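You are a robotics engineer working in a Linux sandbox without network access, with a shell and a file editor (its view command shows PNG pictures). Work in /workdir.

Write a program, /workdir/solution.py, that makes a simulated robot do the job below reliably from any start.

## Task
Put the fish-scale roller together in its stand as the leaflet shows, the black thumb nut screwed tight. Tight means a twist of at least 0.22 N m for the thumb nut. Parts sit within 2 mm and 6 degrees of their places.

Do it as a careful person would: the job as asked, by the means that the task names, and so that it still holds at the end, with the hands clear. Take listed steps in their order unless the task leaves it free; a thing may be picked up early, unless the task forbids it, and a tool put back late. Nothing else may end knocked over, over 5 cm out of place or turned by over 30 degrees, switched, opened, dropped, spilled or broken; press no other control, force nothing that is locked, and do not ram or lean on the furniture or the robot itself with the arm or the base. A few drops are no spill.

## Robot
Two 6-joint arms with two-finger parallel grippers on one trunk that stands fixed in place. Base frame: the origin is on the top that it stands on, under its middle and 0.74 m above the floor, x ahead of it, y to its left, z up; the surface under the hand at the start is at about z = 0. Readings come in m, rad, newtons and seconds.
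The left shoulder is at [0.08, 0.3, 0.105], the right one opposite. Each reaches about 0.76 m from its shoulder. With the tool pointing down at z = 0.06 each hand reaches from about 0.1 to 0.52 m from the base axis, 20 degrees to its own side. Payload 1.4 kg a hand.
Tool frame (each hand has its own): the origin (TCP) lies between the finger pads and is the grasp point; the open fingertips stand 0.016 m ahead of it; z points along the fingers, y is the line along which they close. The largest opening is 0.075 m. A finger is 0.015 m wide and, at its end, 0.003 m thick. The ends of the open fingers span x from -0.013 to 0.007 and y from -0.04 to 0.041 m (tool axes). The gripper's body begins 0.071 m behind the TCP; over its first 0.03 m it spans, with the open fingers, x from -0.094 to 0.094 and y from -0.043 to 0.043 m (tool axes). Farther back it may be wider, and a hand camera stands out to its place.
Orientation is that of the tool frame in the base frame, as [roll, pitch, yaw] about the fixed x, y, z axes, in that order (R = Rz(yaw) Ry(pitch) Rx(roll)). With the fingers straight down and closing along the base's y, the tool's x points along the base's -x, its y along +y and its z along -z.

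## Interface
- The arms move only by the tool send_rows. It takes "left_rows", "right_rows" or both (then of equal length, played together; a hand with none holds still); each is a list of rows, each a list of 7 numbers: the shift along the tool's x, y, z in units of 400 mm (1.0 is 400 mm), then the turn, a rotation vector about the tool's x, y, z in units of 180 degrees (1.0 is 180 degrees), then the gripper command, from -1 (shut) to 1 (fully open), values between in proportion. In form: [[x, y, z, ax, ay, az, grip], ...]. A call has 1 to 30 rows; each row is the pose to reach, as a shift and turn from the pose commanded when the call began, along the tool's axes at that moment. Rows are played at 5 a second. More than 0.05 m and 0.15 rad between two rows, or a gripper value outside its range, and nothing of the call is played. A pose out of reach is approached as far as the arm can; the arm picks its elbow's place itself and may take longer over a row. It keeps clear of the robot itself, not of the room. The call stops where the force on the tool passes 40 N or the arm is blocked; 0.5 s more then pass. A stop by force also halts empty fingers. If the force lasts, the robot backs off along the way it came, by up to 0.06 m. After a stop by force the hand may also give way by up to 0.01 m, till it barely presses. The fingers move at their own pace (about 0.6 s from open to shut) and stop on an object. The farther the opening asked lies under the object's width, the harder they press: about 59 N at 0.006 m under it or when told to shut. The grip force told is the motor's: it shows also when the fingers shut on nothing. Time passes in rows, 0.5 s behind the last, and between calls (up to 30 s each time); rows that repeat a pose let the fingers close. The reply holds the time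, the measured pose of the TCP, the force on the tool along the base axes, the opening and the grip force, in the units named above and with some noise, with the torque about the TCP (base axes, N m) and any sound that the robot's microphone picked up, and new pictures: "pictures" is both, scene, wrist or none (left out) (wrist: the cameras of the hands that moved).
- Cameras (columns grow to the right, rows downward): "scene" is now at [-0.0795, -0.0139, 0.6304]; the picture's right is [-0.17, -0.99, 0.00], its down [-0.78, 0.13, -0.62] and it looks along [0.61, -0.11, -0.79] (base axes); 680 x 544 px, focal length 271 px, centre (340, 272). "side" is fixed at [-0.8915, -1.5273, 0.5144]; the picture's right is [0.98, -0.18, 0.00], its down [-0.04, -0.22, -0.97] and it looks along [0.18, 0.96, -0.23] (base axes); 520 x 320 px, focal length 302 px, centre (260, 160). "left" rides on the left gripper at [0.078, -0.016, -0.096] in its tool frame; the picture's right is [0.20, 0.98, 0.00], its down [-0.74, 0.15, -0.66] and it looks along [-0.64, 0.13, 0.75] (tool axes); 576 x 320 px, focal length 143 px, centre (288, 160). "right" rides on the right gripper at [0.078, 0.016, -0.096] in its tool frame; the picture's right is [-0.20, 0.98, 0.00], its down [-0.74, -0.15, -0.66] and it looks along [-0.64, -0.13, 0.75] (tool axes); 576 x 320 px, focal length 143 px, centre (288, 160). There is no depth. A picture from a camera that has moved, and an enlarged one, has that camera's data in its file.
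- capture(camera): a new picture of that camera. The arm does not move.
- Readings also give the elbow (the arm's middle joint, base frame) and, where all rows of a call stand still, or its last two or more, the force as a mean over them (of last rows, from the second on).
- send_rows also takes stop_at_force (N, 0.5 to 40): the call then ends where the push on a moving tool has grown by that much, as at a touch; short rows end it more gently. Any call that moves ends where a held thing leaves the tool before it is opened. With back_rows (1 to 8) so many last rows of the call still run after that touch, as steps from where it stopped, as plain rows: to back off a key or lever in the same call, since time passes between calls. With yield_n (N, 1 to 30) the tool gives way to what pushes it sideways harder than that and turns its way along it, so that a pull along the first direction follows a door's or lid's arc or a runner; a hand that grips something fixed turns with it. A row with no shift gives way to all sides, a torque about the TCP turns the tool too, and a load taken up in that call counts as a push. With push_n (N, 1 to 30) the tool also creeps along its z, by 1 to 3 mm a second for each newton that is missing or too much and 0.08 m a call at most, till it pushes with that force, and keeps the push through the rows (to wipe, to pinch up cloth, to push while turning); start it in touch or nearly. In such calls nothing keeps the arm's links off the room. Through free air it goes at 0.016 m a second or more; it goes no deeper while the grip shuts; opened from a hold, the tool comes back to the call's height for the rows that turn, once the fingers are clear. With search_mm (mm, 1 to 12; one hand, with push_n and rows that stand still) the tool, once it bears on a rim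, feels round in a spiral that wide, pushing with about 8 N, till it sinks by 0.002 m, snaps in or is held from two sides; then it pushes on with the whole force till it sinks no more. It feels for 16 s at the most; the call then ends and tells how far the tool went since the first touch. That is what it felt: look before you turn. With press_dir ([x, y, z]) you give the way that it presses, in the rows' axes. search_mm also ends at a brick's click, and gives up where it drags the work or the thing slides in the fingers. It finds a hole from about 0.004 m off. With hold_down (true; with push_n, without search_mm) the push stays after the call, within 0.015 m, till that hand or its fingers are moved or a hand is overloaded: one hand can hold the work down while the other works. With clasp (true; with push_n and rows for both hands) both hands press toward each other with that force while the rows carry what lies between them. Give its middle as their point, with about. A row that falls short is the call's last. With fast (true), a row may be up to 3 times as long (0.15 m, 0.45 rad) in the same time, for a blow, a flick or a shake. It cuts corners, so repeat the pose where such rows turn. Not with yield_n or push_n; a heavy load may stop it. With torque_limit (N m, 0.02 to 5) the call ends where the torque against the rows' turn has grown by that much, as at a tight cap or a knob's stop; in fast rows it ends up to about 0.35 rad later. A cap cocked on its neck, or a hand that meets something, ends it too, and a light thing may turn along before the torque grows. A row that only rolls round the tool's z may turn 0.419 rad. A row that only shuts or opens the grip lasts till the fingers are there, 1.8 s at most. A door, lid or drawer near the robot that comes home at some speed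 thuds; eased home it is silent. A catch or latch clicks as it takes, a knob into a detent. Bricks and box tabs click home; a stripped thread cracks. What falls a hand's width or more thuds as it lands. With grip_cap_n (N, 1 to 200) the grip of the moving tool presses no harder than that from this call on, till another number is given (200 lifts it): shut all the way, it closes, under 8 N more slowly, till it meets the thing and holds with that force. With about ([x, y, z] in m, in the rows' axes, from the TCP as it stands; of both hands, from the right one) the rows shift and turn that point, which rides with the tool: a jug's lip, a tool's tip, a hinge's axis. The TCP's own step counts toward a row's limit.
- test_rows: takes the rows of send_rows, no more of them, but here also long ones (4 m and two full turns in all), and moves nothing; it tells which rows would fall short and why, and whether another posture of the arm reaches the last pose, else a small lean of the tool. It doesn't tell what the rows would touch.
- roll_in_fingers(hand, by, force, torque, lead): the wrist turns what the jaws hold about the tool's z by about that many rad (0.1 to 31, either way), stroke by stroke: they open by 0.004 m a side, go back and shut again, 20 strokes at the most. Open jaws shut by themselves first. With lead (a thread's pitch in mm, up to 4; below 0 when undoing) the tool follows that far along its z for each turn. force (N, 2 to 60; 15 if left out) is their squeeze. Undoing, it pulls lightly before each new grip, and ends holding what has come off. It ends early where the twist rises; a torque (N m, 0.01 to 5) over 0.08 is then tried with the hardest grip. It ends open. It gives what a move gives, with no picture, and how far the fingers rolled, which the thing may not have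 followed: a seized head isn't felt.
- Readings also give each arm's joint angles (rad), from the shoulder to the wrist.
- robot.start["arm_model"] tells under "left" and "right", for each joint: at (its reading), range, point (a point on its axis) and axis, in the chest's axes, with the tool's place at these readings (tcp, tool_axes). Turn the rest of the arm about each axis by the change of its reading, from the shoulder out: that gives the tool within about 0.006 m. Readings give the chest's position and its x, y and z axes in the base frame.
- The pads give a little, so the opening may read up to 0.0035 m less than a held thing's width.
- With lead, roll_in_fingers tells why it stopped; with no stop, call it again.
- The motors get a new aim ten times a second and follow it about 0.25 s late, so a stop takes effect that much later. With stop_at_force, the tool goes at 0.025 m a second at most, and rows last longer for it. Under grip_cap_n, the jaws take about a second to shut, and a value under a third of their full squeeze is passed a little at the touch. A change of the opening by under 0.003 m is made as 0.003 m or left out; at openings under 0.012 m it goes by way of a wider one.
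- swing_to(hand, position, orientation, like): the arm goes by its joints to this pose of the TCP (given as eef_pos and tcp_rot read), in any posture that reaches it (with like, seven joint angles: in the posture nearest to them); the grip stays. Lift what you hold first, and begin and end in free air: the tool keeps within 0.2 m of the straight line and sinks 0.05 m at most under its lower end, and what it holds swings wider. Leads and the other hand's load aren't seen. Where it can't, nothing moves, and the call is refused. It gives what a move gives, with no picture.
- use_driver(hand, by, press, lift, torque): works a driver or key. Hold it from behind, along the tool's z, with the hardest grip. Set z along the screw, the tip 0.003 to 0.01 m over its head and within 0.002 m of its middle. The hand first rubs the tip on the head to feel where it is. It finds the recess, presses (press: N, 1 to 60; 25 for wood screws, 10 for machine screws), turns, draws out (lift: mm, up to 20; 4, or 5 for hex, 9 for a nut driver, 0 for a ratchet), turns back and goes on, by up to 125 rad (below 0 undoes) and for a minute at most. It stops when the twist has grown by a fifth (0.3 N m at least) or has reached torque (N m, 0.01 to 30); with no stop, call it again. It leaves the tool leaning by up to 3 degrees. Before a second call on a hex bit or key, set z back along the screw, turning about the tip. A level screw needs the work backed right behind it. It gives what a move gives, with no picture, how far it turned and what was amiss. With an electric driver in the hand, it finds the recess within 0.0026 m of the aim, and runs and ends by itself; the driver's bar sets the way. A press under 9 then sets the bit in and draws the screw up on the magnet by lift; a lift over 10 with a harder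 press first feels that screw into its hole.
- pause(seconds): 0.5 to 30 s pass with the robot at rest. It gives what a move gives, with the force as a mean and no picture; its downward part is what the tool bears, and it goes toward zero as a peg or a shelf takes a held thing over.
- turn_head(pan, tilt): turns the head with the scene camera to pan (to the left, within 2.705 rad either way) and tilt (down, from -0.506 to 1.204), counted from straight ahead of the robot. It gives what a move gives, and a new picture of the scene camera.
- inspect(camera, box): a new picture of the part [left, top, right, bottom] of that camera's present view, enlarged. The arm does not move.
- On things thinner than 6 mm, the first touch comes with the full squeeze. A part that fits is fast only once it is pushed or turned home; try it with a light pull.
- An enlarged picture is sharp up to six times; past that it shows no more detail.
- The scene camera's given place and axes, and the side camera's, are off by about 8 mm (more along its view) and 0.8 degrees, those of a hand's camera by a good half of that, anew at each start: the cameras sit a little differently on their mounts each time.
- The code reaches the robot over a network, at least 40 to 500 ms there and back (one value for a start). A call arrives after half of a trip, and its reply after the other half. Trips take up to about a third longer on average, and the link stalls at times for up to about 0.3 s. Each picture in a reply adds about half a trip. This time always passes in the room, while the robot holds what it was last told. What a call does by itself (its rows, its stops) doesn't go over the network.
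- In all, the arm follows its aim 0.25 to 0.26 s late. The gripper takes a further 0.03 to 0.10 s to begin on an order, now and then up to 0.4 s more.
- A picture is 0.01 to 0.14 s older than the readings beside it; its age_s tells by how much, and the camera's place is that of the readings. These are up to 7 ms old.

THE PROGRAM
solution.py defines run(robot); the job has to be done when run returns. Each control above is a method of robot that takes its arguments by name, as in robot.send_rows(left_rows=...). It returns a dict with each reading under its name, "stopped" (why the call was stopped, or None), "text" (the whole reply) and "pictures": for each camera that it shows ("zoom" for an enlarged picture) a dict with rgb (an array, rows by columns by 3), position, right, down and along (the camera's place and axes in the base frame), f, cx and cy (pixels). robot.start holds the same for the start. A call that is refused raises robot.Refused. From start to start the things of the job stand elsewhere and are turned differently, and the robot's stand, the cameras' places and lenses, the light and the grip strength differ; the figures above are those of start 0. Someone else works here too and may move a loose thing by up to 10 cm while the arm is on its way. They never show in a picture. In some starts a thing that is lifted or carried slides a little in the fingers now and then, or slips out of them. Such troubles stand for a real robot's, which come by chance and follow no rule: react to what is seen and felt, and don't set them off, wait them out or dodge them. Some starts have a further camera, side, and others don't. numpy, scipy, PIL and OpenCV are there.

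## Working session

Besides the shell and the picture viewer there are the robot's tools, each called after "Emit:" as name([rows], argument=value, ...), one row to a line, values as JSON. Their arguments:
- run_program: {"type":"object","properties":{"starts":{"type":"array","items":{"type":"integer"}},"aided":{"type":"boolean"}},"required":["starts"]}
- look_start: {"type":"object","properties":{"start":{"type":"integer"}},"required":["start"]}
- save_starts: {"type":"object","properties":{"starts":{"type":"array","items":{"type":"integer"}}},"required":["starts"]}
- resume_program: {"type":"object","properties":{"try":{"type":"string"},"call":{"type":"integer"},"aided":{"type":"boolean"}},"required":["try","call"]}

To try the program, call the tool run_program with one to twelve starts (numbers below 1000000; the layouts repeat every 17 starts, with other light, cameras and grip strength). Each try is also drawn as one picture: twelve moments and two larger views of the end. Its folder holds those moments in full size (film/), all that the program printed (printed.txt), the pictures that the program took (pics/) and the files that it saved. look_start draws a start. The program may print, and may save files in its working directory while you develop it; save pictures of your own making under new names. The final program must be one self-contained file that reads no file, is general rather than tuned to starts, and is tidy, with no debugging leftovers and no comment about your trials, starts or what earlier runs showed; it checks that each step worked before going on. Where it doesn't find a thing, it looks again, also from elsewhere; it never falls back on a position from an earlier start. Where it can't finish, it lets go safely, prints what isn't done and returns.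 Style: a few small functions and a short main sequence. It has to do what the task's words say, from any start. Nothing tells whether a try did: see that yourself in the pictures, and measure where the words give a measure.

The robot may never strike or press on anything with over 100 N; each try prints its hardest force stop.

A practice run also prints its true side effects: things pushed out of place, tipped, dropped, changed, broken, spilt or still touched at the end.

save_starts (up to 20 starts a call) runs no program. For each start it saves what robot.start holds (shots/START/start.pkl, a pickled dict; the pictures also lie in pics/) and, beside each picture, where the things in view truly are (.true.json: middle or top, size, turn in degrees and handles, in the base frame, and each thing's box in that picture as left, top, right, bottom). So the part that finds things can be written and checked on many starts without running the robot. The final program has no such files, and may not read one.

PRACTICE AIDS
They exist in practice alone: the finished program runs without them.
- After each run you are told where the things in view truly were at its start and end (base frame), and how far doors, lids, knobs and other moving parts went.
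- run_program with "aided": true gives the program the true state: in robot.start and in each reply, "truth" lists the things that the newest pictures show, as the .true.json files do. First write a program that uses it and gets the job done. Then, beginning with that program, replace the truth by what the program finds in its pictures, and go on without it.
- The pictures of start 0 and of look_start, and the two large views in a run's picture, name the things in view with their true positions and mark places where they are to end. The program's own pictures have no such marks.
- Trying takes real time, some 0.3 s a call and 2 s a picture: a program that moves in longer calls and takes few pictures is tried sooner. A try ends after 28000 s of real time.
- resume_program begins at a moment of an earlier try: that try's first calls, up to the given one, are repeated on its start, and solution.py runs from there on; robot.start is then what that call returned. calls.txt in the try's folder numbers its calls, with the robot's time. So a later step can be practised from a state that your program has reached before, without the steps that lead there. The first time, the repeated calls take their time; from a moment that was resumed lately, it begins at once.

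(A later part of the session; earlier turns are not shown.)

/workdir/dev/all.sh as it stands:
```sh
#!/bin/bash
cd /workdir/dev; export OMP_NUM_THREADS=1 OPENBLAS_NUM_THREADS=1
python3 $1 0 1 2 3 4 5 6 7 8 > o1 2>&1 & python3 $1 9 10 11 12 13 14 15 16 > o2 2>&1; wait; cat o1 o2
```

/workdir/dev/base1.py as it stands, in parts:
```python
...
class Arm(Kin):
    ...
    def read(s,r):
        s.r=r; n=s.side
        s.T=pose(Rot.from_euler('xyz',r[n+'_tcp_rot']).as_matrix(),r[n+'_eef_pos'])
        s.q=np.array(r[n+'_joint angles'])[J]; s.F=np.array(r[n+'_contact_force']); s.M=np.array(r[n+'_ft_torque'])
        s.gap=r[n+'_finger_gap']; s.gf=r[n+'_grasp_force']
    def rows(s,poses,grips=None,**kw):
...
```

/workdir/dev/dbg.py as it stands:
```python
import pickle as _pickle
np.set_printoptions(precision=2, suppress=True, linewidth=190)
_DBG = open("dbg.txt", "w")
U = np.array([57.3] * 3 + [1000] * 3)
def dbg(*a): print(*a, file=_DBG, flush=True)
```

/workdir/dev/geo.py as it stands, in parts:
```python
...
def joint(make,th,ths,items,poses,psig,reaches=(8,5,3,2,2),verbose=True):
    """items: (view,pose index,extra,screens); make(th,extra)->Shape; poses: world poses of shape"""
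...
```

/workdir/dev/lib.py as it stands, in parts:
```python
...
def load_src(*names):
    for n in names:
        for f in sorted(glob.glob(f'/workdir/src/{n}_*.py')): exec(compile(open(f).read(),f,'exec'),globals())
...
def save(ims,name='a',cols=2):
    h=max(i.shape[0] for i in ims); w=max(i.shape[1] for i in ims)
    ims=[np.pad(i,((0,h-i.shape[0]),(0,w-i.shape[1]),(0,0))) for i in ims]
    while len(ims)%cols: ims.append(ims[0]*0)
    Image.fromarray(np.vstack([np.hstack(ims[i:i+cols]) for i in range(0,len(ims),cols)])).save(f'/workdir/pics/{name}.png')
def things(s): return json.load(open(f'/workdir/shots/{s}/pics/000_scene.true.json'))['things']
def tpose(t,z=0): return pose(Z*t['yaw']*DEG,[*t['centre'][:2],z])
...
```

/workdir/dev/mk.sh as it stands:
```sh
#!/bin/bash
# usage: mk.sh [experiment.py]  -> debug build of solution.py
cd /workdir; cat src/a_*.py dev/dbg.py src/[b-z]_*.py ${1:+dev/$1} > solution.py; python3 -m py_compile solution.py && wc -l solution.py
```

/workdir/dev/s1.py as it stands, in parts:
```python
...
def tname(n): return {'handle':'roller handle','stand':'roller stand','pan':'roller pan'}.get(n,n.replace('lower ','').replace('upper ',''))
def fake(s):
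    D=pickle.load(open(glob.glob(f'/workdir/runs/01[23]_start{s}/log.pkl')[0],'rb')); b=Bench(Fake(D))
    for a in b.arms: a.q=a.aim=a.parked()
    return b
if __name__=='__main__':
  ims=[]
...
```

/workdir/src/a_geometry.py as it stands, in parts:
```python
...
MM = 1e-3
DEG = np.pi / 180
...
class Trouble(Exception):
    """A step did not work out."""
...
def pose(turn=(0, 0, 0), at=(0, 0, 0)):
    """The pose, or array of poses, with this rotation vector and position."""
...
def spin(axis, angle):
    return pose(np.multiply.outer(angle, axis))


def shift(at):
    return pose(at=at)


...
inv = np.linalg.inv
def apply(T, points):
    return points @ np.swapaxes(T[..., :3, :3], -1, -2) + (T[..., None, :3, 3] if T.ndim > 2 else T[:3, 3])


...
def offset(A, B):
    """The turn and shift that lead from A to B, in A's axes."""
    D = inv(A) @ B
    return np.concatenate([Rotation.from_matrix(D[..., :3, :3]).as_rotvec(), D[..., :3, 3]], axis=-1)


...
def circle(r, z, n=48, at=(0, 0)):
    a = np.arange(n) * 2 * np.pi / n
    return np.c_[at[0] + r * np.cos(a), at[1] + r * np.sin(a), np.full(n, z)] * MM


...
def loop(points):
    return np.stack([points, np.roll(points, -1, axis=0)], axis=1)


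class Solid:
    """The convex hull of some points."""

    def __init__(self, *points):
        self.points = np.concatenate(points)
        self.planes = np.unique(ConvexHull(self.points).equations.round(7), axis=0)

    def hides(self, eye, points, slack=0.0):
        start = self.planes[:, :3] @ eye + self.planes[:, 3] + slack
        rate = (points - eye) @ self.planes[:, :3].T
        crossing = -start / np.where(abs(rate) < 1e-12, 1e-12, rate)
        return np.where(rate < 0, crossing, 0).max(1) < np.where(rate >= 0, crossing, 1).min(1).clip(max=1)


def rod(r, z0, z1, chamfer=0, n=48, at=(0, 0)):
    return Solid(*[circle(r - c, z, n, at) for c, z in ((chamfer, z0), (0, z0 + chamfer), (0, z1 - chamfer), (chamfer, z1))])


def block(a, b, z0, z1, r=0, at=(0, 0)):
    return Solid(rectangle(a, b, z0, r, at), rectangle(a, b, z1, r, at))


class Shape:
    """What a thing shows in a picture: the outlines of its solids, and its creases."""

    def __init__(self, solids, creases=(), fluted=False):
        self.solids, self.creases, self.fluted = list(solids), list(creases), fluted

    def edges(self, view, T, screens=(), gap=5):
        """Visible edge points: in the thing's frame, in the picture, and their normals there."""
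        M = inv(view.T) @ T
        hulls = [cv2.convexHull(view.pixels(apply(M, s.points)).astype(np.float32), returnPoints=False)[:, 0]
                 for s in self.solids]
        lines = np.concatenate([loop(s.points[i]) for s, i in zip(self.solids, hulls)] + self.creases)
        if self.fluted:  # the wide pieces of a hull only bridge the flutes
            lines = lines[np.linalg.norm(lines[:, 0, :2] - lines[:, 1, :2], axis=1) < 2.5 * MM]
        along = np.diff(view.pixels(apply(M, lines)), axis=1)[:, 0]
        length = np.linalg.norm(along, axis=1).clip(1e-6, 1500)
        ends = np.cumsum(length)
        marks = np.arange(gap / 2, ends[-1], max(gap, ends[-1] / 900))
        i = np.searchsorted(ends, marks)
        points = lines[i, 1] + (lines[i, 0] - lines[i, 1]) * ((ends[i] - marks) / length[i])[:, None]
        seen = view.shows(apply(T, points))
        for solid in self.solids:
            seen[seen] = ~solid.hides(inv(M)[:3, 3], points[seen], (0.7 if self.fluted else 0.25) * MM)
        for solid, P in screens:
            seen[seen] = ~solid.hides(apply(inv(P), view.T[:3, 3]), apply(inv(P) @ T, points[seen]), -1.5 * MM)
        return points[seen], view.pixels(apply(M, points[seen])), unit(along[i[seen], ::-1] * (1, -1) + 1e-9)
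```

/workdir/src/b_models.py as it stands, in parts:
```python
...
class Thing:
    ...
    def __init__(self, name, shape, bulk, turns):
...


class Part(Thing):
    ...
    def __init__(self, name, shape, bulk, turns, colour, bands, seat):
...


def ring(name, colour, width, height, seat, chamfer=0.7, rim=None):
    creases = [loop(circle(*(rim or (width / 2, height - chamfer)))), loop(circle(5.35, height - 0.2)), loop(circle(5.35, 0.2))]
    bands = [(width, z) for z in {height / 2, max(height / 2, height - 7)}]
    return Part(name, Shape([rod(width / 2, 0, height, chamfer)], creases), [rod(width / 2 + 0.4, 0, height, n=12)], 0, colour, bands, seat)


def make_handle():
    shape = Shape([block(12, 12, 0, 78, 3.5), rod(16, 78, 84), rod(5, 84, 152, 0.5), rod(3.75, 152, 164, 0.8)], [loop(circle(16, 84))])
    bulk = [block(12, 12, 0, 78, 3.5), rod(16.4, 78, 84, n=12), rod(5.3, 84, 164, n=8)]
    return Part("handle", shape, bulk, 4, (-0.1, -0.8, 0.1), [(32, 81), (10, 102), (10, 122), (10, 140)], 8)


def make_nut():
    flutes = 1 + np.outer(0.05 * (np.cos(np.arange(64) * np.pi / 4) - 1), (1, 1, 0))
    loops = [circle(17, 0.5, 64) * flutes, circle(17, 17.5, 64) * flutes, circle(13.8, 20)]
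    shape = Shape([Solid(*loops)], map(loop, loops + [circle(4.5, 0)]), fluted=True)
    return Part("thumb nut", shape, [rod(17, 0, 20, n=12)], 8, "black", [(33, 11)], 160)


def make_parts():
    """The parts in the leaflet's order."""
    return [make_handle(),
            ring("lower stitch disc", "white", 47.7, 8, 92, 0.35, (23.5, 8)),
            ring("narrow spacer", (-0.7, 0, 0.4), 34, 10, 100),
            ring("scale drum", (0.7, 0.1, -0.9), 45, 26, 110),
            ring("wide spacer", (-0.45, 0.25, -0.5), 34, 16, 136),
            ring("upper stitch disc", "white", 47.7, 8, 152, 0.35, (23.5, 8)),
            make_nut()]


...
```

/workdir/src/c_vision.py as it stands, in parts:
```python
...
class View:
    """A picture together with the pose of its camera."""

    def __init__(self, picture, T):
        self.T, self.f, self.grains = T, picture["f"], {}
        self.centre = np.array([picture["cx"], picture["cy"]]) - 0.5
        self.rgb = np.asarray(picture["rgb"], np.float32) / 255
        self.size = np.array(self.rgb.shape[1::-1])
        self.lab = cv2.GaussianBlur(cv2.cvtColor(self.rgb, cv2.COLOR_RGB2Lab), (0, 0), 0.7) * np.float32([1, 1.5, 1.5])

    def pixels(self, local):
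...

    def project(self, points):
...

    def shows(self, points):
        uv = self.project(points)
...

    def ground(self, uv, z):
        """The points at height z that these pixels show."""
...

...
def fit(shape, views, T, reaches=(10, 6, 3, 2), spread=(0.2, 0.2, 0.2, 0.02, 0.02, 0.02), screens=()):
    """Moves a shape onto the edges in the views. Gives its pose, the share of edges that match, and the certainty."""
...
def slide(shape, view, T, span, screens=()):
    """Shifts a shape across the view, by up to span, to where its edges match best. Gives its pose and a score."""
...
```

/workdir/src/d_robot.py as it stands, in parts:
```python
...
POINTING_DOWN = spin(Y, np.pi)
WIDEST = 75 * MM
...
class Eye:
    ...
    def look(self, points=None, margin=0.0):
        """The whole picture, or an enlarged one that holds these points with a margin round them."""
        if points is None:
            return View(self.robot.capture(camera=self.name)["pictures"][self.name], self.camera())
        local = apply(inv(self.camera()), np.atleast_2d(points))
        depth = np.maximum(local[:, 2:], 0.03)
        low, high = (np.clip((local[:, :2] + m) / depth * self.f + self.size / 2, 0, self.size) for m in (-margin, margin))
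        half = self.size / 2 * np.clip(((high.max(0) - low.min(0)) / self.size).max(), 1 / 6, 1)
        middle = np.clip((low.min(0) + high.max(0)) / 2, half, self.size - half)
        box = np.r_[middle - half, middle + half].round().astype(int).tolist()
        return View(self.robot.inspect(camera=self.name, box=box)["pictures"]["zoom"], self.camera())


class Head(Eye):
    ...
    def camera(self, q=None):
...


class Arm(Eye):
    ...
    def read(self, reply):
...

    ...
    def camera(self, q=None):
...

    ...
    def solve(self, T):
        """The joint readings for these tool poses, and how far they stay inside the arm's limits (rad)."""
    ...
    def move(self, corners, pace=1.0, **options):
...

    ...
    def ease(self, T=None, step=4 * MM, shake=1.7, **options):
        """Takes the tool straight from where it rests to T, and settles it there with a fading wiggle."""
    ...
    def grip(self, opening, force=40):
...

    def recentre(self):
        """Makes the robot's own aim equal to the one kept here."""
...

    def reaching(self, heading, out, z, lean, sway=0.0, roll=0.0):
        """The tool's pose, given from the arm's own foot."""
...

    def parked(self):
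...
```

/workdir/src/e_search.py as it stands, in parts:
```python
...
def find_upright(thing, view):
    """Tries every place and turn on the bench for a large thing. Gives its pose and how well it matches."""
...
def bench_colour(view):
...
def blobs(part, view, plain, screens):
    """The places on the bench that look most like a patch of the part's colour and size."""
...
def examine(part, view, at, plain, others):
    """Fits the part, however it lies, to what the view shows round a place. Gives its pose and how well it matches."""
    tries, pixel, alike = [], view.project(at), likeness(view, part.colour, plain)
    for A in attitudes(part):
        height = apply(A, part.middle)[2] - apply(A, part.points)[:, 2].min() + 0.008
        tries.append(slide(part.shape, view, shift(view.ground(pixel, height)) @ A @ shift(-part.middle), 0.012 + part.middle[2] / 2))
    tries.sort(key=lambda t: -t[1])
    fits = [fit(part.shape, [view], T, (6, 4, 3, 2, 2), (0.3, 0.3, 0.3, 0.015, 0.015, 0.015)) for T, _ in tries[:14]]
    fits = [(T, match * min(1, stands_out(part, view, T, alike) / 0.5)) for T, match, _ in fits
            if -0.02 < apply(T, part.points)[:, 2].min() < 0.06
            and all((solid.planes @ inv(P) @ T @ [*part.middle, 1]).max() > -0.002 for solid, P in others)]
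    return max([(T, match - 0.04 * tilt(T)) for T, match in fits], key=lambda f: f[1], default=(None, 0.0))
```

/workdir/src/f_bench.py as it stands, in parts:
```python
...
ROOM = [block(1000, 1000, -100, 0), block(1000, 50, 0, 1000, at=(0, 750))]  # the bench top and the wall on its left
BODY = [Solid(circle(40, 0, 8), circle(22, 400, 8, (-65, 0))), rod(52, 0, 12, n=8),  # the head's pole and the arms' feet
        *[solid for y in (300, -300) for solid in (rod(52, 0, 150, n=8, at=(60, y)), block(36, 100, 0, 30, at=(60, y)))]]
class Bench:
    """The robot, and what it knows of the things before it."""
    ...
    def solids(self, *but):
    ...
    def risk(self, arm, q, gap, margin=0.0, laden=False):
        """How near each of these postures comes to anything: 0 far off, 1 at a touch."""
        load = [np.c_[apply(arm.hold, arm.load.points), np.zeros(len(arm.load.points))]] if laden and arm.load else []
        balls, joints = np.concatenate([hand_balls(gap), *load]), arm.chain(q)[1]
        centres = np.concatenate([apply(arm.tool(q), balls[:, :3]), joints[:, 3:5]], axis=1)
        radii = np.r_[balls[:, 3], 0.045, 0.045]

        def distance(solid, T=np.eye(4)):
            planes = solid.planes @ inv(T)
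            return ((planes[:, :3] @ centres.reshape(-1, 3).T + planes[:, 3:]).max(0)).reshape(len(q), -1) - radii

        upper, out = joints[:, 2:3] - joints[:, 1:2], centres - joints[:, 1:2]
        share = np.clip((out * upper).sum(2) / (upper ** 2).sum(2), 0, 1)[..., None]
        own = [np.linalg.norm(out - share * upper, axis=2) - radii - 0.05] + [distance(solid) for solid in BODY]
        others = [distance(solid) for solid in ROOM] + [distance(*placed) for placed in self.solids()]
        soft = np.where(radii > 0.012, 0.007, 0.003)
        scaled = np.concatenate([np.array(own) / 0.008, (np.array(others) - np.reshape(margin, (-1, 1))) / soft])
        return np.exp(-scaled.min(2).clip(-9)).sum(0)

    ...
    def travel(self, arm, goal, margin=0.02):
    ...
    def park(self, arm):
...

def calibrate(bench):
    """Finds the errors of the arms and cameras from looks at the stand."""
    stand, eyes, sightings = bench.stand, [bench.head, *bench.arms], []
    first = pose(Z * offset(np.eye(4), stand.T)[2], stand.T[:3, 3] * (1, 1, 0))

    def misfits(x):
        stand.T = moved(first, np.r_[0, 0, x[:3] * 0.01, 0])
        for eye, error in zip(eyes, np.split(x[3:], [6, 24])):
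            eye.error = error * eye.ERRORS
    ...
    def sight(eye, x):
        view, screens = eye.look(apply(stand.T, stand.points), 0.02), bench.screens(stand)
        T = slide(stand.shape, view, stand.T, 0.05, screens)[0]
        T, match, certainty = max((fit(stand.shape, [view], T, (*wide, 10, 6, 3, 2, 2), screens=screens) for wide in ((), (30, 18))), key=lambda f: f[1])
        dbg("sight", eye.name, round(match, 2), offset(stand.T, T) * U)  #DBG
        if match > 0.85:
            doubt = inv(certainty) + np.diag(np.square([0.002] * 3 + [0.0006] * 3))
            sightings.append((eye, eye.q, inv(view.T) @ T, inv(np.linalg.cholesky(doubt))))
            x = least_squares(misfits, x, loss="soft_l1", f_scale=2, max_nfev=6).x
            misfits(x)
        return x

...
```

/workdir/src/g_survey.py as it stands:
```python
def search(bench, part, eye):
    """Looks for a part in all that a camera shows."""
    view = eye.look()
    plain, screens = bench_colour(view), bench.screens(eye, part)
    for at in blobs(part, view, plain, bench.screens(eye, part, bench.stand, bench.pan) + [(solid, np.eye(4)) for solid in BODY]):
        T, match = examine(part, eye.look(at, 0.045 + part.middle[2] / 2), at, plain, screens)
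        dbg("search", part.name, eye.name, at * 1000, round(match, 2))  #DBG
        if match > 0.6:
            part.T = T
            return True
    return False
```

```bash
cd /workdir/dev && cat > n1.py <<'E'
from s1 import *
ims=[]
for s in (0,1,4,5,6,7,9,11,14,16):
    b=fake(s); c=np.array([t['centre'] for t in things(s) if t['name']=='thumb nut'][0]); S=pickle.load(open(f'lay{s}.pkl','rb'))[0]
    z=b.head.look(S[:3,3],.11); T=fit(b.stand.shape,[z],slide(b.stand.shape,z,S,.05)[0],(16,10,6,3,2))[0]; b.head.mount=S@inv(T)@b.head.mount
    v=b.head.look(c,.05); x,y=v.project(c).astype(int); c=v.rgb[y-70:y+70,x-70:x+70]; lo=np.percentile(c,1)
    g=np.linalg.norm(np.dstack([v.lab[y-70:y+70,x-69:x+71]-v.lab[y-70:y+70,x-70:x+70],v.lab[y-69:y+71,x-70:x+70]-v.lab[y-70:y+70,x-70:x+70]]),axis=2)
    ims.append(np.vstack([cv2.resize((np.clip((c-lo)/0.35,0,1)**.7*255).astype(np.uint8),(180,180)),cv2.resize(np.dstack([np.uint8(np.clip(g/3,0,1)*255)]*3),(180,180))])); print(s,np.median(g).round(2),end='; ')
save(ims,'a',10)
E
python3 n1.py
```

```text
0 0.78; 1 0.7; 4 0.74; 5 0.8; 6 0.72; 7 0.48; 9 0.59; 11 0.74; 14 0.53; 16 0.66; 
```

View /workdir/pics/a.png

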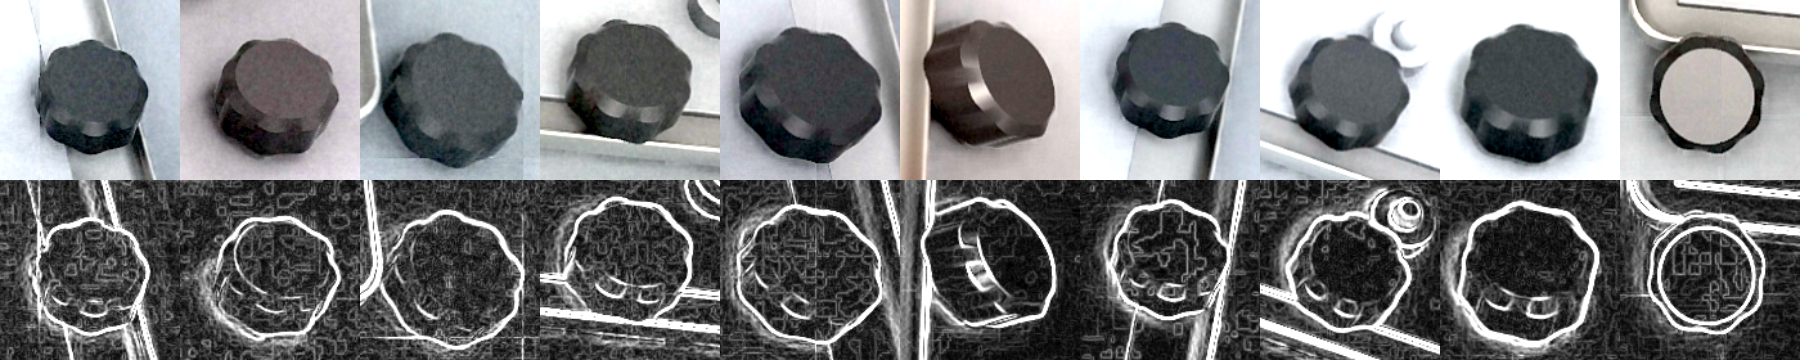

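```bash
cd /workdir && python3 - <<'E'
p='src/a_geometry.py'; s=open(p).read()
s=s.replace("""        lines = np.concatenate([loop(s.points[i]) for s, i in zip(self.solids, hulls)] + self.creases)
        if self.fluted:  # the wide pieces of a hull only bridge the flutes
            lines = lines[np.linalg.norm(lines[:, 0, :2] - lines[:, 1, :2], axis=1) < 2.5 * MM]
""","""        lines = np.concatenate([loop(solid.outline(view.pixels(apply(M, solid.points)))) for solid in self.solids] + self.creases)
""")
i=s.index("        hulls = [cv2"); j=s.index("        lines = np.concatenate([loop(solid.outline")
s=s[:i]+s[j:]
s=s.replace("points[seen], (0.7 if self.fluted else 0.25) * MM)","points[seen], solid.dents)").replace(", creases=(), fluted=False):",", creases=()):").replace("self.solids, self.creases, self.fluted = list(solids), list(creases), fluted","self.solids, self.creases = list(solids), list(creases)")
s=s.replace('''    """The convex hull of some points."""
''','''    """The convex hull of some points."""
    dents = 0.25 * MM  # how far the surface may lie inside the hull
''')
s=s.replace('''

def rod(''','''
    def outline(self, pixels):
        return self.points[cv2.convexHull(np.float32(pixels), returnPoints=False)[:, 0]]


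class Fluted(Solid):
    """A solid made of loops of 64 points, whose outline follows them into the flutes."""
    dents = 0.8 * MM

    def outline(self, pixels):
        corners, trace = cv2.convexHull(np.float32(pixels), returnPoints=False)[:, 0], []
        for a, b in zip(corners, np.roll(corners, -1)):
            steps = (b - a + 32) % 64 - 32
            steps = steps if a // 64 == b // 64 and abs(steps) < 8 else 1
            trace += [a - a % 64 + (a + k) % 64 for k in range(0, steps, np.sign(steps))]
        return self.points[trace]


def rod(''',1)
open(p,'w').write(s)
p='src/b_models.py'; s=open(p).read()
s=s.replace("""    loops = [circle(17, 0.5, 64) * flutes, circle(17, 17.5, 64) * flutes, circle(13.8, 20)]
    shape = Shape([Solid(*loops)], map(loop, loops + [circle(4.5, 0)]), fluted=True)
""","""    shape = Shape([Fluted(circle(17, 0, 64) * flutes, circle(17, 17, 64) * flutes, circle(13.8, 20, 64))], [loop(circle(4.5, 0))])
""")
open(p,'w').write(s)
p='src/e_search.py'; s=open(p).read()
s=s.replace("all((solid.planes @ inv(P) @ T @ [*part.middle, 1]).max() > -0.002 for solid, P in others)]","all(np.median(solid.distance(apply(inv(P) @ T, part.points))) > -0.002 for solid, P in others)]")
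open(p,'w').write(s)
p='src/a_geometry.py'; s=open(p).read()
s=s.replace('''    def hides(self''','''    def distance(self, points):
        return (self.planes[:, :3] @ points.reshape(-1, 3).T + self.planes[:, 3:]).max(0).reshape(points.shape[:-1])

    def hides(self''')
open(p,'w').write(s)
p='src/f_bench.py'; s=open(p).read()
i=s.index("        def distance(solid"); j=s.index("        upper, out =")
s=s[:i-1]+s[j:]
s=s.replace("""        own = [np.linalg.norm(out - share * upper, axis=2) - radii - 0.05] + [distance(solid) for solid in BODY]
        others = [distance(solid) for solid in ROOM] + [distance(*placed) for placed in self.solids()]
""","""        own = [np.linalg.norm(out - share * upper, axis=2) - 0.05] + [solid.distance(centres) for solid in BODY]
        others = [solid.distance(centres) for solid in ROOM] + [solid.distance(apply(inv(T), centres)) for solid, T in self.solids()]
""").replace("[np.array(own) / 0.008, (np.array(others) - np","[(own - radii) / 0.008, (others - radii - np")
open(p,'w').write(s)
E
cd dev; cat > n2.py <<'E'
from s1 import *
def lob(r,z,a,b):
    t=np.arange(64)*np.pi/4; return circle(1,0,64)*(r+a*(np.cos(t)-1)+b*(np.cos(2*t)-1))[:,None]+Z*z*MM
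def nut(th):
    r,a,b,z0,z1=th
    return Shape([Fluted(lob(r,z0,a,b),lob(r,z1,a,b),circle(13.8,20,64))])
lib.hull_lines=lambda shape,view,T:[view.project(apply(T,x)) for x in [loop(s.outline(view.project(apply(T,s.points)))) for s in shape.solids]+shape.creases]
P=make_nut(); items=[];poses=[]; di=[];dp=[];hi=[];hp=[]
for s in range(17):
    b=fake(s); L=pickle.load(open(f'lay{s}.pkl','rb')); S=L[0]
    z=b.head.look(S[:3,3],.11); T=fit(b.stand.shape,[z],slide(b.stand.shape,z,S,.05)[0],(16,10,6,3,2))[0]; b.head.mount=S@inv(T)@b.head.mount
    for name,part,I,Q in(('thumb nut',P,items,poses),('stitch disc',b.parts[1],di,dp),('roller handle',b.parts[0],hi,hp)):
        t=[t for t in things(s) if t['name']==name][0]
        if t['tilt']==0:
            T=tpose(t,t['foot_top_z'][0]); v=b.head.look(apply(T,part.points),.01); scr=[(x,L[1]) for x in b.pan.bulk[1:6]]
            T2=slide(part.shape,v,T,.006)[0]; T[:3,3]=v.ground(v.project(T2[:3,3]),T[2,3]); I.append((v,len(Q),scr)); Q.append(T)
sig=[.003,.003,.1,.005,.005,.0007]
joint(nut,[17,.85,0,0,17],[.5,.3,.2,1,1],items,poses,sig,(4,3,2,2,2))
def disc(th):
    r,c,rt,rh=th; return Shape([rod(r,0,8,c)],[loop(circle(rt,8)),loop(circle(rh,7.8)),loop(circle(5.35,.2))])
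joint(disc,[23.85,.35,23.5,5.35],[.5,.2,.5,.3],di,dp,sig,(4,3,2,2,2))
def handle(th):
    a,cr,z0,z1,rc,z2,rs,z3,rt,z4=th; return Shape([block(a,a,z0,z1,cr),rod(rc,z1,z2),rod(rs,z2,z3,.5),rod(rt,z3,z4,.8)],[loop(circle(rc,z2))])
joint(handle,[12,3.5,0,78,16,84,5,152,3.75,164],[.3,1,1,1,.3,1,.3,1,.3,1],hi,hp,sig,(4,3,2,2,2))
E
python3 n2.py
```

```text
th [17.52, 0.61, -0.02, 2.01, 15.3] 
sd [0.04, 0.02, 0.02, 0.66, 0.65] 
inliers by group {0: 0.9}
th [23.45, 0.14, 23.32, 5.16] 
sd [0.04, 0.07, 0.02, 0.06] 
inliers by group {0: 0.87, 1: 0.89, 2: 0.48}
th [11.73, 3.55, 1.87, 77.54, 16.0, 84.02, 4.99, 150.95, 3.84, 163.04] 
sd [0.07, 0.25, 0.51, 0.44, 0.03, 0.43, 0.02, 0.4, 0.06, 0.39] 
inliers by group {0: 0.91, 1: 0.74, 2: 0.81, 3: 0.67, 4: 0.75}
```

```bash
cd /workdir && python3 - <<'E'
p='src/b_models.py'; s=open(p).read()
s=s.replace("1 + np.outer(0.05 * (np.cos(np.arange(64) * np.pi / 4) - 1), (1, 1, 0))","1 + np.outer(0.034 * np.cos(np.arange(64) * np.pi / 4), (1, 1, 0))")
s=s.replace("circle(17, 0, 64) * flutes, circle(17, 17, 64) * flutes, circle(13.8, 20, 64)","circle(17, 0.7, 64) * flutes, circle(17, 16.5, 64) * flutes, circle(14.2, 20, 64)").replace("[(33, 11)]","[(34, 11)]")
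s=s.replace("47.7, 8, 92, 0.35, (23.5, 8)","47.2, 8, 92, 0.2, (23.35, 8)").replace("47.7, 8, 152, 0.35, (23.5, 8)","47.2, 8, 152, 0.2, (23.35, 8)").replace("Shape([block(12, 12, 0, 78, 3.5)","Shape([block(11.9, 11.9, 0.8, 78, 3.6)")
open(p,'w').write(s)
p='src/f_bench.py'; s=open(p).read()
i=s.index("def calibrate(")
cal=s[i:].replace("bench.screens(stand)","bench.screens(eye, stand)")
open(p,'w').write(s[:i])
open('src/g_survey.py','w').write('''# ---------------------------------------------------------------- keeping track of things

'''+cal+'''def measure(bench, thing, view, T, span, spread=(0.15, 0.15, 0.15, 0.008, 0.008, 0.008), shape=None, but=()):
    """Fits a thing near where it is thought to be. Gives its pose, or None if it is not seen there."""
    shape, screens = shape or thing.shape, bench.screens(view.eye, thing, *but)
    starts = (T, slide(shape, view, T, span, screens)[0])
    fits = [fit(shape, [view], start, (*wide, 5, 3, 2, 2), spread, screens) for start in starts for wide in ((), (18, 12, 8))]
    found, match, _ = max(fits, key=lambda f: f[1])
    shown = len(shape.edges(view, found, screens)[0]) / (len(shape.edges(view, found)[0]) + 1)
    dbg("  measure", thing.name, view.eye.name, f"{match:.2f} {shown:.2f}", offset(T, found) * U, keep(view, shape, found, screens, thing.name))  #DBG
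    return found if match > 0.55 and shown > 0.25 else None


def search(bench, thing, eye):
    """Looks for a thing in all that a camera shows. Gives its pose or None."""
    view = eye.look()
    if not isinstance(thing, Part):
        T = find_upright(thing, view)[0]
        return measure(bench, thing, eye.look(apply(T, thing.points), 0.02), T, 0.02, (0.004, 0.004, 0.1, 0.02, 0.02, 0.004))
    plain = bench_colour(view)
    for at in blobs(thing, view, plain, bench.screens(eye, thing, bench.stand, bench.pan) + [(solid, np.eye(4)) for solid in BODY]):
        T, match = examine(thing, eye.look(at, 0.045 + thing.middle[2] / 2), at, plain, bench.solids(thing))
        dbg("search", thing.name, eye.name, at * 1000, round(match, 2))  #DBG
        if match > 0.62:
            return T
    return None


def locate(bench, thing):
    """Sees with the head's camera whether a thing is where it was, and searches for it if not."""
    if thing.T is not None:
        view = bench.head.look(apply(thing.T, thing.points), 0.015)
        T = measure(bench, thing, view, thing.T, 0.01)
        if T is not None:
            return
    thing.T = search(bench, thing, bench.head)


''')
p='src/c_vision.py'; s=open(p).read()
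s=s.replace("""    def __init__(self, picture, T):
        self.T, self.f, self.grains = T, picture["f"], {}
""","""    def __init__(self, picture, T, eye=None):
        self.T, self.eye, self.f, self.grains = T, eye, picture["f"], {}
        self.picture = picture  #DBG
""")
open(p,'w').write(s)
p='src/d_robot.py'; s=open(p).read()
s=s.replace("], self.camera())","], self.camera(), self)")
open(p,'w').write(s)
E
cat >> dev/dbg.py <<'E'
import os as _os, time as _time
_os.makedirs("m", exist_ok=True); _N=[0]; _T0=_time.time()
def keep(view, shape, T, screens, name):
    _N[0]+=1; p=dict(view.picture); p["rgb"]=cv2.imencode(".jpg",np.asarray(p["rgb"]),[1,98])[1]
    with open("views.pkl","ab") as f: _pickle.dump(dict(n=_N[0],p=p,C=view.T,T=T,name=name,eye=view.eye.name,uv=shape.edges(view,T,screens)[1],screens=[(s.points,P) for s,P in screens],
        tool=view.eye.tool() if view.eye.q is not None else None,gap=getattr(view.eye,"gap",0)),f)
    return f"#{_N[0]} t{_time.time()-_T0:.0f}"
E
cat > src/h_handling.py <<'E'
# ---------------------------------------------------------------- picking and placing

PAD = np.array([0, 0, 0.008])  # where the fingers hold a thing, in the tool's frame
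LEANS = np.arange(-130, 131, 10) * DEG
YAWS = np.arange(36) * 10 * DEG
HOVER = 0.05
SOCKET_RIM, SHAFT_TIP = 45 * MM, 172 * MM


def grips(part):
    """Every way to hold a part, as the tool's pose in its frame, by band, lean and yaw."""
    return shift(np.outer(part.bands[:, 1], Z))[:, None, None] @ spin(Z, YAWS) @ spin(Y, -LEANS)[:, None] @ POINTING_DOWN @ shift(-PAD)


def awkwardness(bench, arm, tools, gaps, rises):
    """How cramped the arm is at these tool poses (by band first), raised by each of the rises; infinite if they are impossible."""
    cost = np.zeros(tools.shape[:-2])
    for rise in rises:
        q, room = arm.solve(shift(Z * rise) @ tools)
        cost += np.where(room > 0.05, np.exp(-room.clip(0) / 0.06), np.inf)
        for band, gap in enumerate(gaps):
            open_ = np.isfinite(cost[band])
            if open_.any():
                risk = bench.risk(arm, q[band][open_], min(gap, WIDEST))
                cost[band][open_] += np.where(risk < 1.3, risk, np.inf)
    return cost


def pick_costs(bench, arm, part):
    """The cost of each grip on the part where it lies, and how wide the fingers best open for it."""
    rooms = np.array([0.024, 0.012])
    costs = np.array([awkwardness(bench, arm, part.T @ grips(part), part.bands[:, 0] + room, (0, HOVER)) for room in rooms])
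    return costs.min(0), part.bands[:, :1, None] + rooms[costs.argmin(0)]


def entry(part):
    """The height of the rim or tip over which a part goes to its seat."""
    return SOCKET_RIM if part.seat < SOCKET_RIM else SHAFT_TIP


def drop_costs(bench, arm, part, tools, widths):
    """The cost of letting go at these tool poses, and how far above them that is best done."""
    drops = np.array([1.5, 5, 9, 16, 26] if part.turns == 0 else [1.5]) * MM
    costs = np.array([awkwardness(bench, arm, tools, widths + 0.006, [drop]) + (drop / 0.02) ** 2 for drop in drops])
    return costs.min(0), drops[costs.argmin(0)]


def seat_costs(bench, arm, part):
    """The cost of each grip for bringing the part to its seat."""
    tools = bench.stand.T @ shift(Z * part.seat) @ grips(part)
    cost = drop_costs(bench, arm, part, tools, part.bands[:, 0])[0]
    cost += awkwardness(bench, arm, tools, part.bands[:, 0] + 0.02, [entry(part) - part.seat + 0.02])
    return cost + np.where(LEANS > -0.2, 0.5 * (LEANS - 0.3) ** 2, np.inf)[:, None]


def best_turned(cost, part):
    """The least cost among the grips that differ only by a turn of the part onto itself."""
    folds = 4 if part.turns == 4 else len(YAWS)
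    return np.tile(cost.reshape(*cost.shape[:2], folds, -1).min(2), folds)


def plan(bench, part):
    """The arm, the grip and the opening with which the part best goes to its seat."""
    options = []
    for arm in bench.arms:
        cost, openings = pick_costs(bench, arm, part)
        total = cost + best_turned(seat_costs(bench, arm, part), part)
        best = np.unravel_index(total.argmin(), total.shape)
        dbg("plan", part.name, arm.name, f"{total.min():.2f} pick {cost[best]:.2f}/{cost.min():.2f} band {best[0]} lean {LEANS[best[1]] / DEG:.0f} open {openings[best]:.3f}")  #DBG
        options.append((total.min(), arm, grips(part)[best], part.bands[best[0], 0], openings[best]))
    return min(options, key=lambda option: option[0])


def check_hold(bench, arm, span=0.006):
    """Measures how the part sits in the fingers."""
    part, T = arm.load, arm.tool() @ arm.hold
    T = measure(bench, part, arm.look(apply(T, part.points), span), T, span) if arm.gap > 0.004 else None
    if T is None:
        raise Trouble(f"the {part.name} is not in the fingers")
    arm.hold = inv(arm.tool()) @ T


def pick(bench, arm, part, grip, width, opening):
    bench.travel(arm, arm.solve(shift(Z * HOVER) @ part.T @ grip)[0])
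    arm.opening = min(opening, WIDEST)
    for rise in (0.025, 0, 0):
        T = measure(bench, part, arm.look(apply(part.T, part.points), 0.015), part.T, 0.012)
        if T is None:
            raise Trouble(f"the {part.name} is not where it was")
        part.T = T
        arm.ease(shift(Z * rise) @ part.T @ grip, stop_at_force=20)
        dbg("  down", offset(shift(Z * rise) @ part.T @ grip, arm.tool()) * U, arm.force)  #DBG
    arm.grip(0)
    dbg("  gripped", arm.gap, width, arm.force, arm.reply[arm.name + "_grasp_force"])  #DBG
    arm.load, arm.hold, part.T = part, inv(arm.tool()) @ part.T, None
    arm.ease(shift(Z * HOVER) @ arm.tool())
    check_hold(bench, arm)


def squared_up(T, seat, turns):
    """The seat's pose, turned about its axis as near to T as the part's shape allows."""
    D = inv(seat) @ T
    yaw = np.arctan2(D[1, 0] - D[0, 1], D[0, 0] + D[1, 1])
    return seat @ spin(Z, np.round(yaw / (np.pi / 2)) * np.pi / 2 if turns == 4 else yaw)


def find_seat(bench, arm, part):
    """Measures where the part has to go: by the stand for the handle, else by the roller as far as it is built."""
    built, handle = bench.parts[:bench.parts.index(part)], bench.parts[0]
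    if not built:
        T = measure(bench, bench.stand, arm.look(apply(bench.stand.T, bench.stand.points[-4:]), 0.01), bench.stand.T, 0.015)
        if T is None:
            raise Trouble("the stand is not where it was")
        return T @ shift(Z * part.seat)
    shape = Shape([Solid(solid.points + Z * (p.seat - handle.seat)) for p in built for solid in p.shape.solids],
                  [lines + Z * (p.seat - handle.seat) for p in built for lines in p.shape.creases[:1]])
    view = arm.look(apply(handle.T, np.outer((0.07, 0.145), Z)), 0.03)
    T = measure(bench, handle, view, handle.T, 0.008, (0.02, 0.02, 0.02, 0.002, 0.002, 0.002), shape, built)
    if T is None:
        raise Trouble("the roller is not where it was")
    for p in built:
        p.T = T @ shift(Z * (p.seat - handle.seat))
    return T @ shift(Z * (part.seat - handle.seat))


def carry_over(bench, arm):
    """Brings the held part above its seat."""
    part = arm.load
    turns = spin(Z, YAWS[::9] if part.turns == 4 else YAWS)
    tools, rise = (bench.stand.T @ shift(Z * part.seat) @ turns @ inv(arm.hold))[None], entry(part) - part.seat + 0.02
    cost = drop_costs(bench, arm, part, tools, np.array([arm.gap]))[0] + awkwardness(bench, arm, tools, [arm.gap + 0.02], [rise])
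    q = arm.solve(shift(Z * rise) @ tools[0])[0]
    cost = cost[0] + 0.1 * np.square(q - arm.SQUARE)[:, 4:].sum(1)
    if np.isinf(cost.min()):
        raise Trouble(f"the {part.name} cannot be put in as it is held")
    bench.travel(arm, q[cost.argmin()])
    arm.ease()


def line_up(bench, arm, gap):
    """Centres the held part over its seat, this far above the entry. Gives the seat's pose."""
    part = arm.load
    for _ in range(5):
        check_hold(bench, arm)
        T = arm.tool() @ arm.hold
        seat = squared_up(T, find_seat(bench, arm, part), part.turns)
        over = seat @ shift(Z * (entry(part) - part.seat + gap))
        miss = offset(over, T)
        dbg("  line up", miss * U, arm.force)  #DBG
        if np.linalg.norm(miss[3:5]) < 0.7 * MM and abs(miss[5]) < 3 * MM and np.linalg.norm(miss[:3]) < 1.5 * DEG:
            break
        arm.ease(over @ inv(arm.hold))
    return seat


def let_go(arm, rise):
    arm.load.T, arm.load = arm.tool() @ arm.hold, None
    arm.grip(arm.gap + 0.02)
    arm.ease(shift(Z * rise) @ arm.tool(), step=0.008)


def insert(bench, arm):
    part = arm.load
    seat = line_up(bench, arm, 0.005)
    drop = drop_costs(bench, arm, part, (seat @ inv(arm.hold))[None, None], np.array([arm.gap]))[1].item()
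    for rise in (max(drop, entry(part) - part.seat - 0.018), drop):
        arm.ease(seat @ shift(Z * rise) @ inv(arm.hold), step=0.002, stop_at_force=20)
        check_hold(bench, arm)
        dbg("  insert", rise, offset(seat, arm.tool() @ arm.hold) * U, arm.force)  #DBG
    let_go(arm, SHAFT_TIP + 0.025 - arm.tool()[2, 3])


E
cat > dev/e8.py <<'E'
def begin(robot):
    b=Bench(robot)
    for a in b.arms:
        a.recentre(); a.move([a.solve(a.reaching(0,0.3,0.22,0.4))[0],a.solve(a.reaching(0,0.21,0.22,0.4))[0],a.parked()])
    for t in (b.stand,b.pan,b.leaflet,b.parts[0]): locate(b,t)
    calibrate(b)
    for t in (b.pan,b.leaflet,*b.parts): t.T=None; locate(b,t)
    return b
def run(robot):
    b=begin(robot)
    try:
      for p in b.parts[:6]:
        locate(b,p)
        cost,arm,*how=plan(b,p)
        for a in b.arms:
            if a is not arm: b.park(a)
        pick(b,arm,p,*how); carry_over(b,arm); insert(b,arm); b.park(arm)
    except Trouble as e: print('trouble',p.name,e)
E
cat > dev/p1.py <<'E'
from s1 import *
lib.load_src('h'); from lib import *
def layout(s):
    b=fake(s); L=pickle.load(open(f'/workdir/dev/lay{s}.pkl','rb')); used=[]
    for t,T in zip((b.stand,b.pan,b.leaflet,*b.parts),L):
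        tt=[x for x in things(s) if x['name']==tname(t.name) and x not in used][0]; used.append(tt)
        if tt['tilt']==0 or T is None: T=tpose(tt,tt['foot_top_z'][0])
        else: T[:3,3]+=tt['centre']-apply(T,Z*t.height/2)
        t.T=T
    return b
if __name__=='__main__':
  for s in map(int,sys.argv[1:]):
    b=layout(s); out=f'{s:2}'; t0=time.time()
    for p in b.parts:
        M=[]; lib.dbg=lambda *a:M.append(a[-1].split())
        c,arm,*_=plan(b,p); m=M[b.arms.index(arm)]
        out+=f' | {arm.name[0]} {c:.1f} b{m[4]} l{m[6]}' if c<2.5 else f' | **{c:.1f} L{M[0][2].split("/")[1]} R{M[1][2].split("/")[1]}'
        p.T=b.stand.T@shift(Z*p.seat)
    print(out.replace(' b0',''),f't{time.time()-t0:.0f}',flush=True)
E
dev/all.sh s1.py | cut -d'|' -f2- | sed 's/ c1.0//g';  dev/all.sh p1.py
```

```text
 .88 e6 | .93 e3 | .94 e1 | .96 e2 | .97 e4 t17/33 | .95 e2 | #2 .78 c.7 e10 t8/5 X.64
 .81 c.9 e5 | .96 e3 | .96 e2 | .97 e2 X.37 | .94 e3 | .92 e3 | .82 c.9 e3 X.48
 .74 e6 | .89 e2 | .92 e2 | .94 e4 | .96 e2 | .92 e2 | .92 e3 t8/0 X.62
 .72 e2 | .93 e5 | .97 e1 | .92 e1 | .97 e1 | .95 e2 | .87 e7 t10/0 X.57
 .87 e7 | .95 e3 | .97 e3 | .96 e2 | .94 e3 | .94 e3 | .64 c.7 e10 t7/0 X.62
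 .86 e6 | .97 e5 | .96 e3 | .98 e2 | .95 e3 | .95 e5 | .76 c.7 e12 t16/5 X.62
 .86 e3 | .90 e3 | .95 e1 | .95 e3 X.57 | .92 e3 | .93 e3 | #2 .83 c.8 e16 t6/0 X.57
 .72 c.9 e10 | .94 e3 | .96 e1 | .93 e2 | .95 e2 | .92 e5 | .72 c.7 e4 X.41
 .85 e24 | .95 e2 | .95 e1 | .94 e2 | .93 e3 | .90 e3 | .90 e4 t9/0 X.63
 .88 e8 | .96 e3 | .95 e3 | .96 e4 | .96 e4 | .96 e5 | .71 c.9 e11 t36/4 X.46
 .85 e4 | .93 e4 | .94 e2 | .95 e2 | .94 e2 | .95 e4 | .95 e5 t10/0 X.65
 .83 e3 | .94 e2 | .95 e1 | .93 e3 | .88 e3 | .81 c.8 e4 | .83 c.9 e2 t16/0 X.70
 .84 e5 | .92 e2 | .97 e1 | .98 e3 X.38 | .98 e3 | .92 e1 | .93 e1 t7/0 X.57
 .83 e7 | .91 e5 | .93 e3 | .95 e1 | .92 e3 | .88 e4 | .88 e3 t12/0 X.58
 .83 e3 | .90 e3 | .94 e1 | .94 e6 X.37 | .90 e2 | .81 e3 | .70 e2 t20/0 X.45
 .81 e3 | .89 e2 | .92 e3 | .89 e4 | .86 e4 | .93 e3 | .96 e3 t7/0 X.61
 .72 e9 | .96 e2 | .97 e1 | .95 e2 X.39 | .96 e1 | .97 e2 | X.64
 0 | l 0.2 b3 l50 | r 1.3 l50 | l 1.1 l20 | l 0.3 l20 | l 0.9 b1 l20 | l 0.4 l20 | **inf Linf R0.72 t2
 1 | r 0.1 b3 l40 | r 1.0 l40 | r 1.0 l30 | l 0.2 l20 | r 1.1 b1 l20 | l 0.4 l20 | r 1.1 l20 t2
 2 | **inf Linf R0.38 | r 1.0 l40 | l 1.2 l30 | l 1.0 l50 | **inf L0.89 R0.82 | l 0.5 l20 | l 1.3 l20 t2
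 3 | **inf Linf Rinf | r 1.0 l40 | l 1.1 l30 | r 0.2 l40 | r 1.6 b1 l40 | l 0.4 l20 | l 1.2 l20 t2
 4 | r 0.1 b3 l40 | r 1.0 l40 | l 1.1 l30 | r 0.3 l40 | **inf L0.81 R0.86 | l 0.4 l20 | l 1.4 l30 t2
 5 | r 0.1 b3 l30 | r 1.0 l40 | r 1.1 l30 | r 0.3 l30 | **inf L1.26 R0.95 | r 0.4 l30 | r 1.8 l30 t2
 6 | r 0.1 b3 l40 | r 1.0 l40 | l 1.1 l30 | l 0.5 l50 | l 0.7 b1 l30 | l 0.4 l20 | l 1.4 l30 t2
 7 | **inf Linf R0.18 | l 1.7 l30 | l 1.5 l30 | l 0.7 l30 | l 1.9 b1 l20 | l 0.6 l30 | **inf L0.85 R0.34 t2
 8 | r 1.1 b2 l90 | l 1.3 l30 | l 1.0 l30 | l 0.2 l20 | **inf Linf R1.31 | l 0.4 l20 | l 1.1 l20 t2
 9 | l 0.1 b3 l40 | l 1.3 l30 | l 1.1 l30 | l 0.2 l20 | **inf L1.17 R1.16 | l 0.4 l20 | r 1.6 l60 t2
10 | r 0.1 b3 l30 | r 1.0 l40 | r 1.1 l30 | r 0.2 l30 | **inf L0.86 R0.89 | l 0.4 l20 | l 1.2 l20 t2
11 | l 0.1 b3 l40 | l 1.3 l30 | l 1.1 l30 | l 0.4 l20 | l 1.6 b1 l70 | l 0.4 l20 | l 1.3 l20 t2
12 | r 0.1 b3 l40 | r 1.0 l40 | l 1.1 l30 | l 0.3 l30 | **inf Linf R0.80 | l 0.4 l20 | l 1.2 l20 t2
13 | r 0.1 b3 l30 | r 1.0 l40 | r 1.1 l30 | l 0.2 l20 | **inf Linf Rinf | l 0.4 l20 | l 1.2 l20 t2
14 | r 0.1 b3 l30 | r 1.0 l40 | l 1.1 l30 | l 0.2 l30 | **inf Linf R1.22 | l 0.4 l20 | l 1.2 l20 t2
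15 | r 0.1 b3 l40 | r 1.0 l40 | l 1.1 l30 | l 0.3 l40 | **inf Linf R1.22 | l 0.4 l30 | l 1.2 l20 t2
16 | **inf Linf Rinf | r 0.9 l40 | l 1.1 l30 | l 0.2 l20 | **inf L0.91 R0.79 | l 0.4 l20 | **inf Linf Rinf t2
```

```bash
cd /workdir && sed -i 's/for z in {height \/ 2, max(height \/ 2, height - 7)}\]/for z in np.linspace(height \/ 2, height - 2.5, 3)]/; s/\[(34, 11)\]/[(34, 11), (34, 14), (34, 17)]/' src/b_models.py && sed -i 's/    return cost + np.where(LEANS > -0.2, 0.5 \* (LEANS - 0.3) \*\* 2, np.inf)\[:, None\]/    return cost + np.where(LEANS > -0.2, 0.5 * (LEANS - 0.3) ** 2, np.inf)[:, None] + 0.3 * np.arange(len(part.bands))[:, None, None]/' src/h_handling.py && dev/mk.sh e8.py; cat > dev/v.py <<'E'
# v.py run n n n...  -> pics/a.png of logged views
from lib import *
def views(run):
    f=open(glob.glob(f'/workdir/runs/{run}')[-1]+'/views.pkl','rb'); out={}
    while True:
        try: d=pickle.load(f)
        except Exception: return out
        out[d['n']]=d
def view(d): return View(dict(d['p'],rgb=cv2.imdecode(d['p']['rgb'],1)),d['C'])
if __name__=='__main__':
    ims=[]
    for a in sys.argv[1:]:
        if not a.isdigit(): V=views(a); continue
        d=V[int(a)]; im=np.uint8((cv2.imdecode(d['p']['rgb'],1)/255)**.75*255)
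        for u in d['uv'][::2]: cv2.circle(im,tuple(np.round(u*16).astype(int)),12,(255,0,0),-1,cv2.LINE_AA,4)
        if im.shape[0]>400: im=cv2.resize(im,(400,320),interpolation=cv2.INTER_AREA)
        else: im=im[:,88:488].copy()
        cv2.putText(im,a,(3,15),0,.5,(255,255,0)); ims.append(im)
    save(ims,'a',min(4,len(ims)))
E
```

```text
980 solution.py
```

Emit:
run_program(starts=[6], aided=true)

```text
start 6: the program ran to its end; ended at 465 s after 317 calls; force stops 0; side effects: roller drum is still touched; picture: runs/014_start6/film.png
truly, at the start (base frame, m): roller stand middle [0.263, 0.157, 0.023], turned 11.0 degrees; roller handle middle [0.392, -0.167, 0.09], turned 62.0 degrees; stitch disc middle [0.332, -0.166, 0.022], turned -83.0 degrees; narrow spacer middle [0.254, -0.071, 0.023], turned -83.0 degrees; scale drum middle [0.139, -0.184, 0.022], turned 73.0 degrees; wide spacer middle [0.127, -0.093, 0.015], turned -122.0 degrees; stitch disc middle [0.318, -0.062, 0.022], turned -83.0 degrees; thumb nut middle [0.22, -0.22, 0.018], turned 64.0 degrees; roller pan middle [0.306, -0.124, 0.016], turned -83.0 degrees; leaflet middle [0.601, 0.12, 0.133], turned -84.0 degrees; sprinkles jar middle [0.295, -0.635, 0.035], turned -91.0 degrees
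truly, at the end (base frame, m): roller stand middle [0.263, 0.157, 0.023], turned 11.0 degrees; roller handle middle [0.267, 0.154, 0.095], turned 101.0 degrees; stitch disc middle [0.267, 0.154, 0.102], turned -99.0 degrees; narrow spacer middle [0.267, 0.153, 0.11], turned -119.0 degrees; scale drum middle [0.294, 0.142, 0.187], turned -151.0 degrees; wide spacer middle [0.127, -0.093, 0.015], turned -121.0 degrees; stitch disc middle [0.319, -0.062, 0.022], turned -83.0 degrees; thumb nut middle [0.22, -0.219, 0.018], turned 64.0 degrees; sprinkles jar middle [0.295, -0.635, 0.035], turned -91.0 degrees; roller pan middle [0.307, -0.123, 0.016], turned -83.0 degrees; leaflet middle [0.601, 0.12, 0.133], turned -84.0 degrees
trouble scale drum the scale drum is not in the fingers
```

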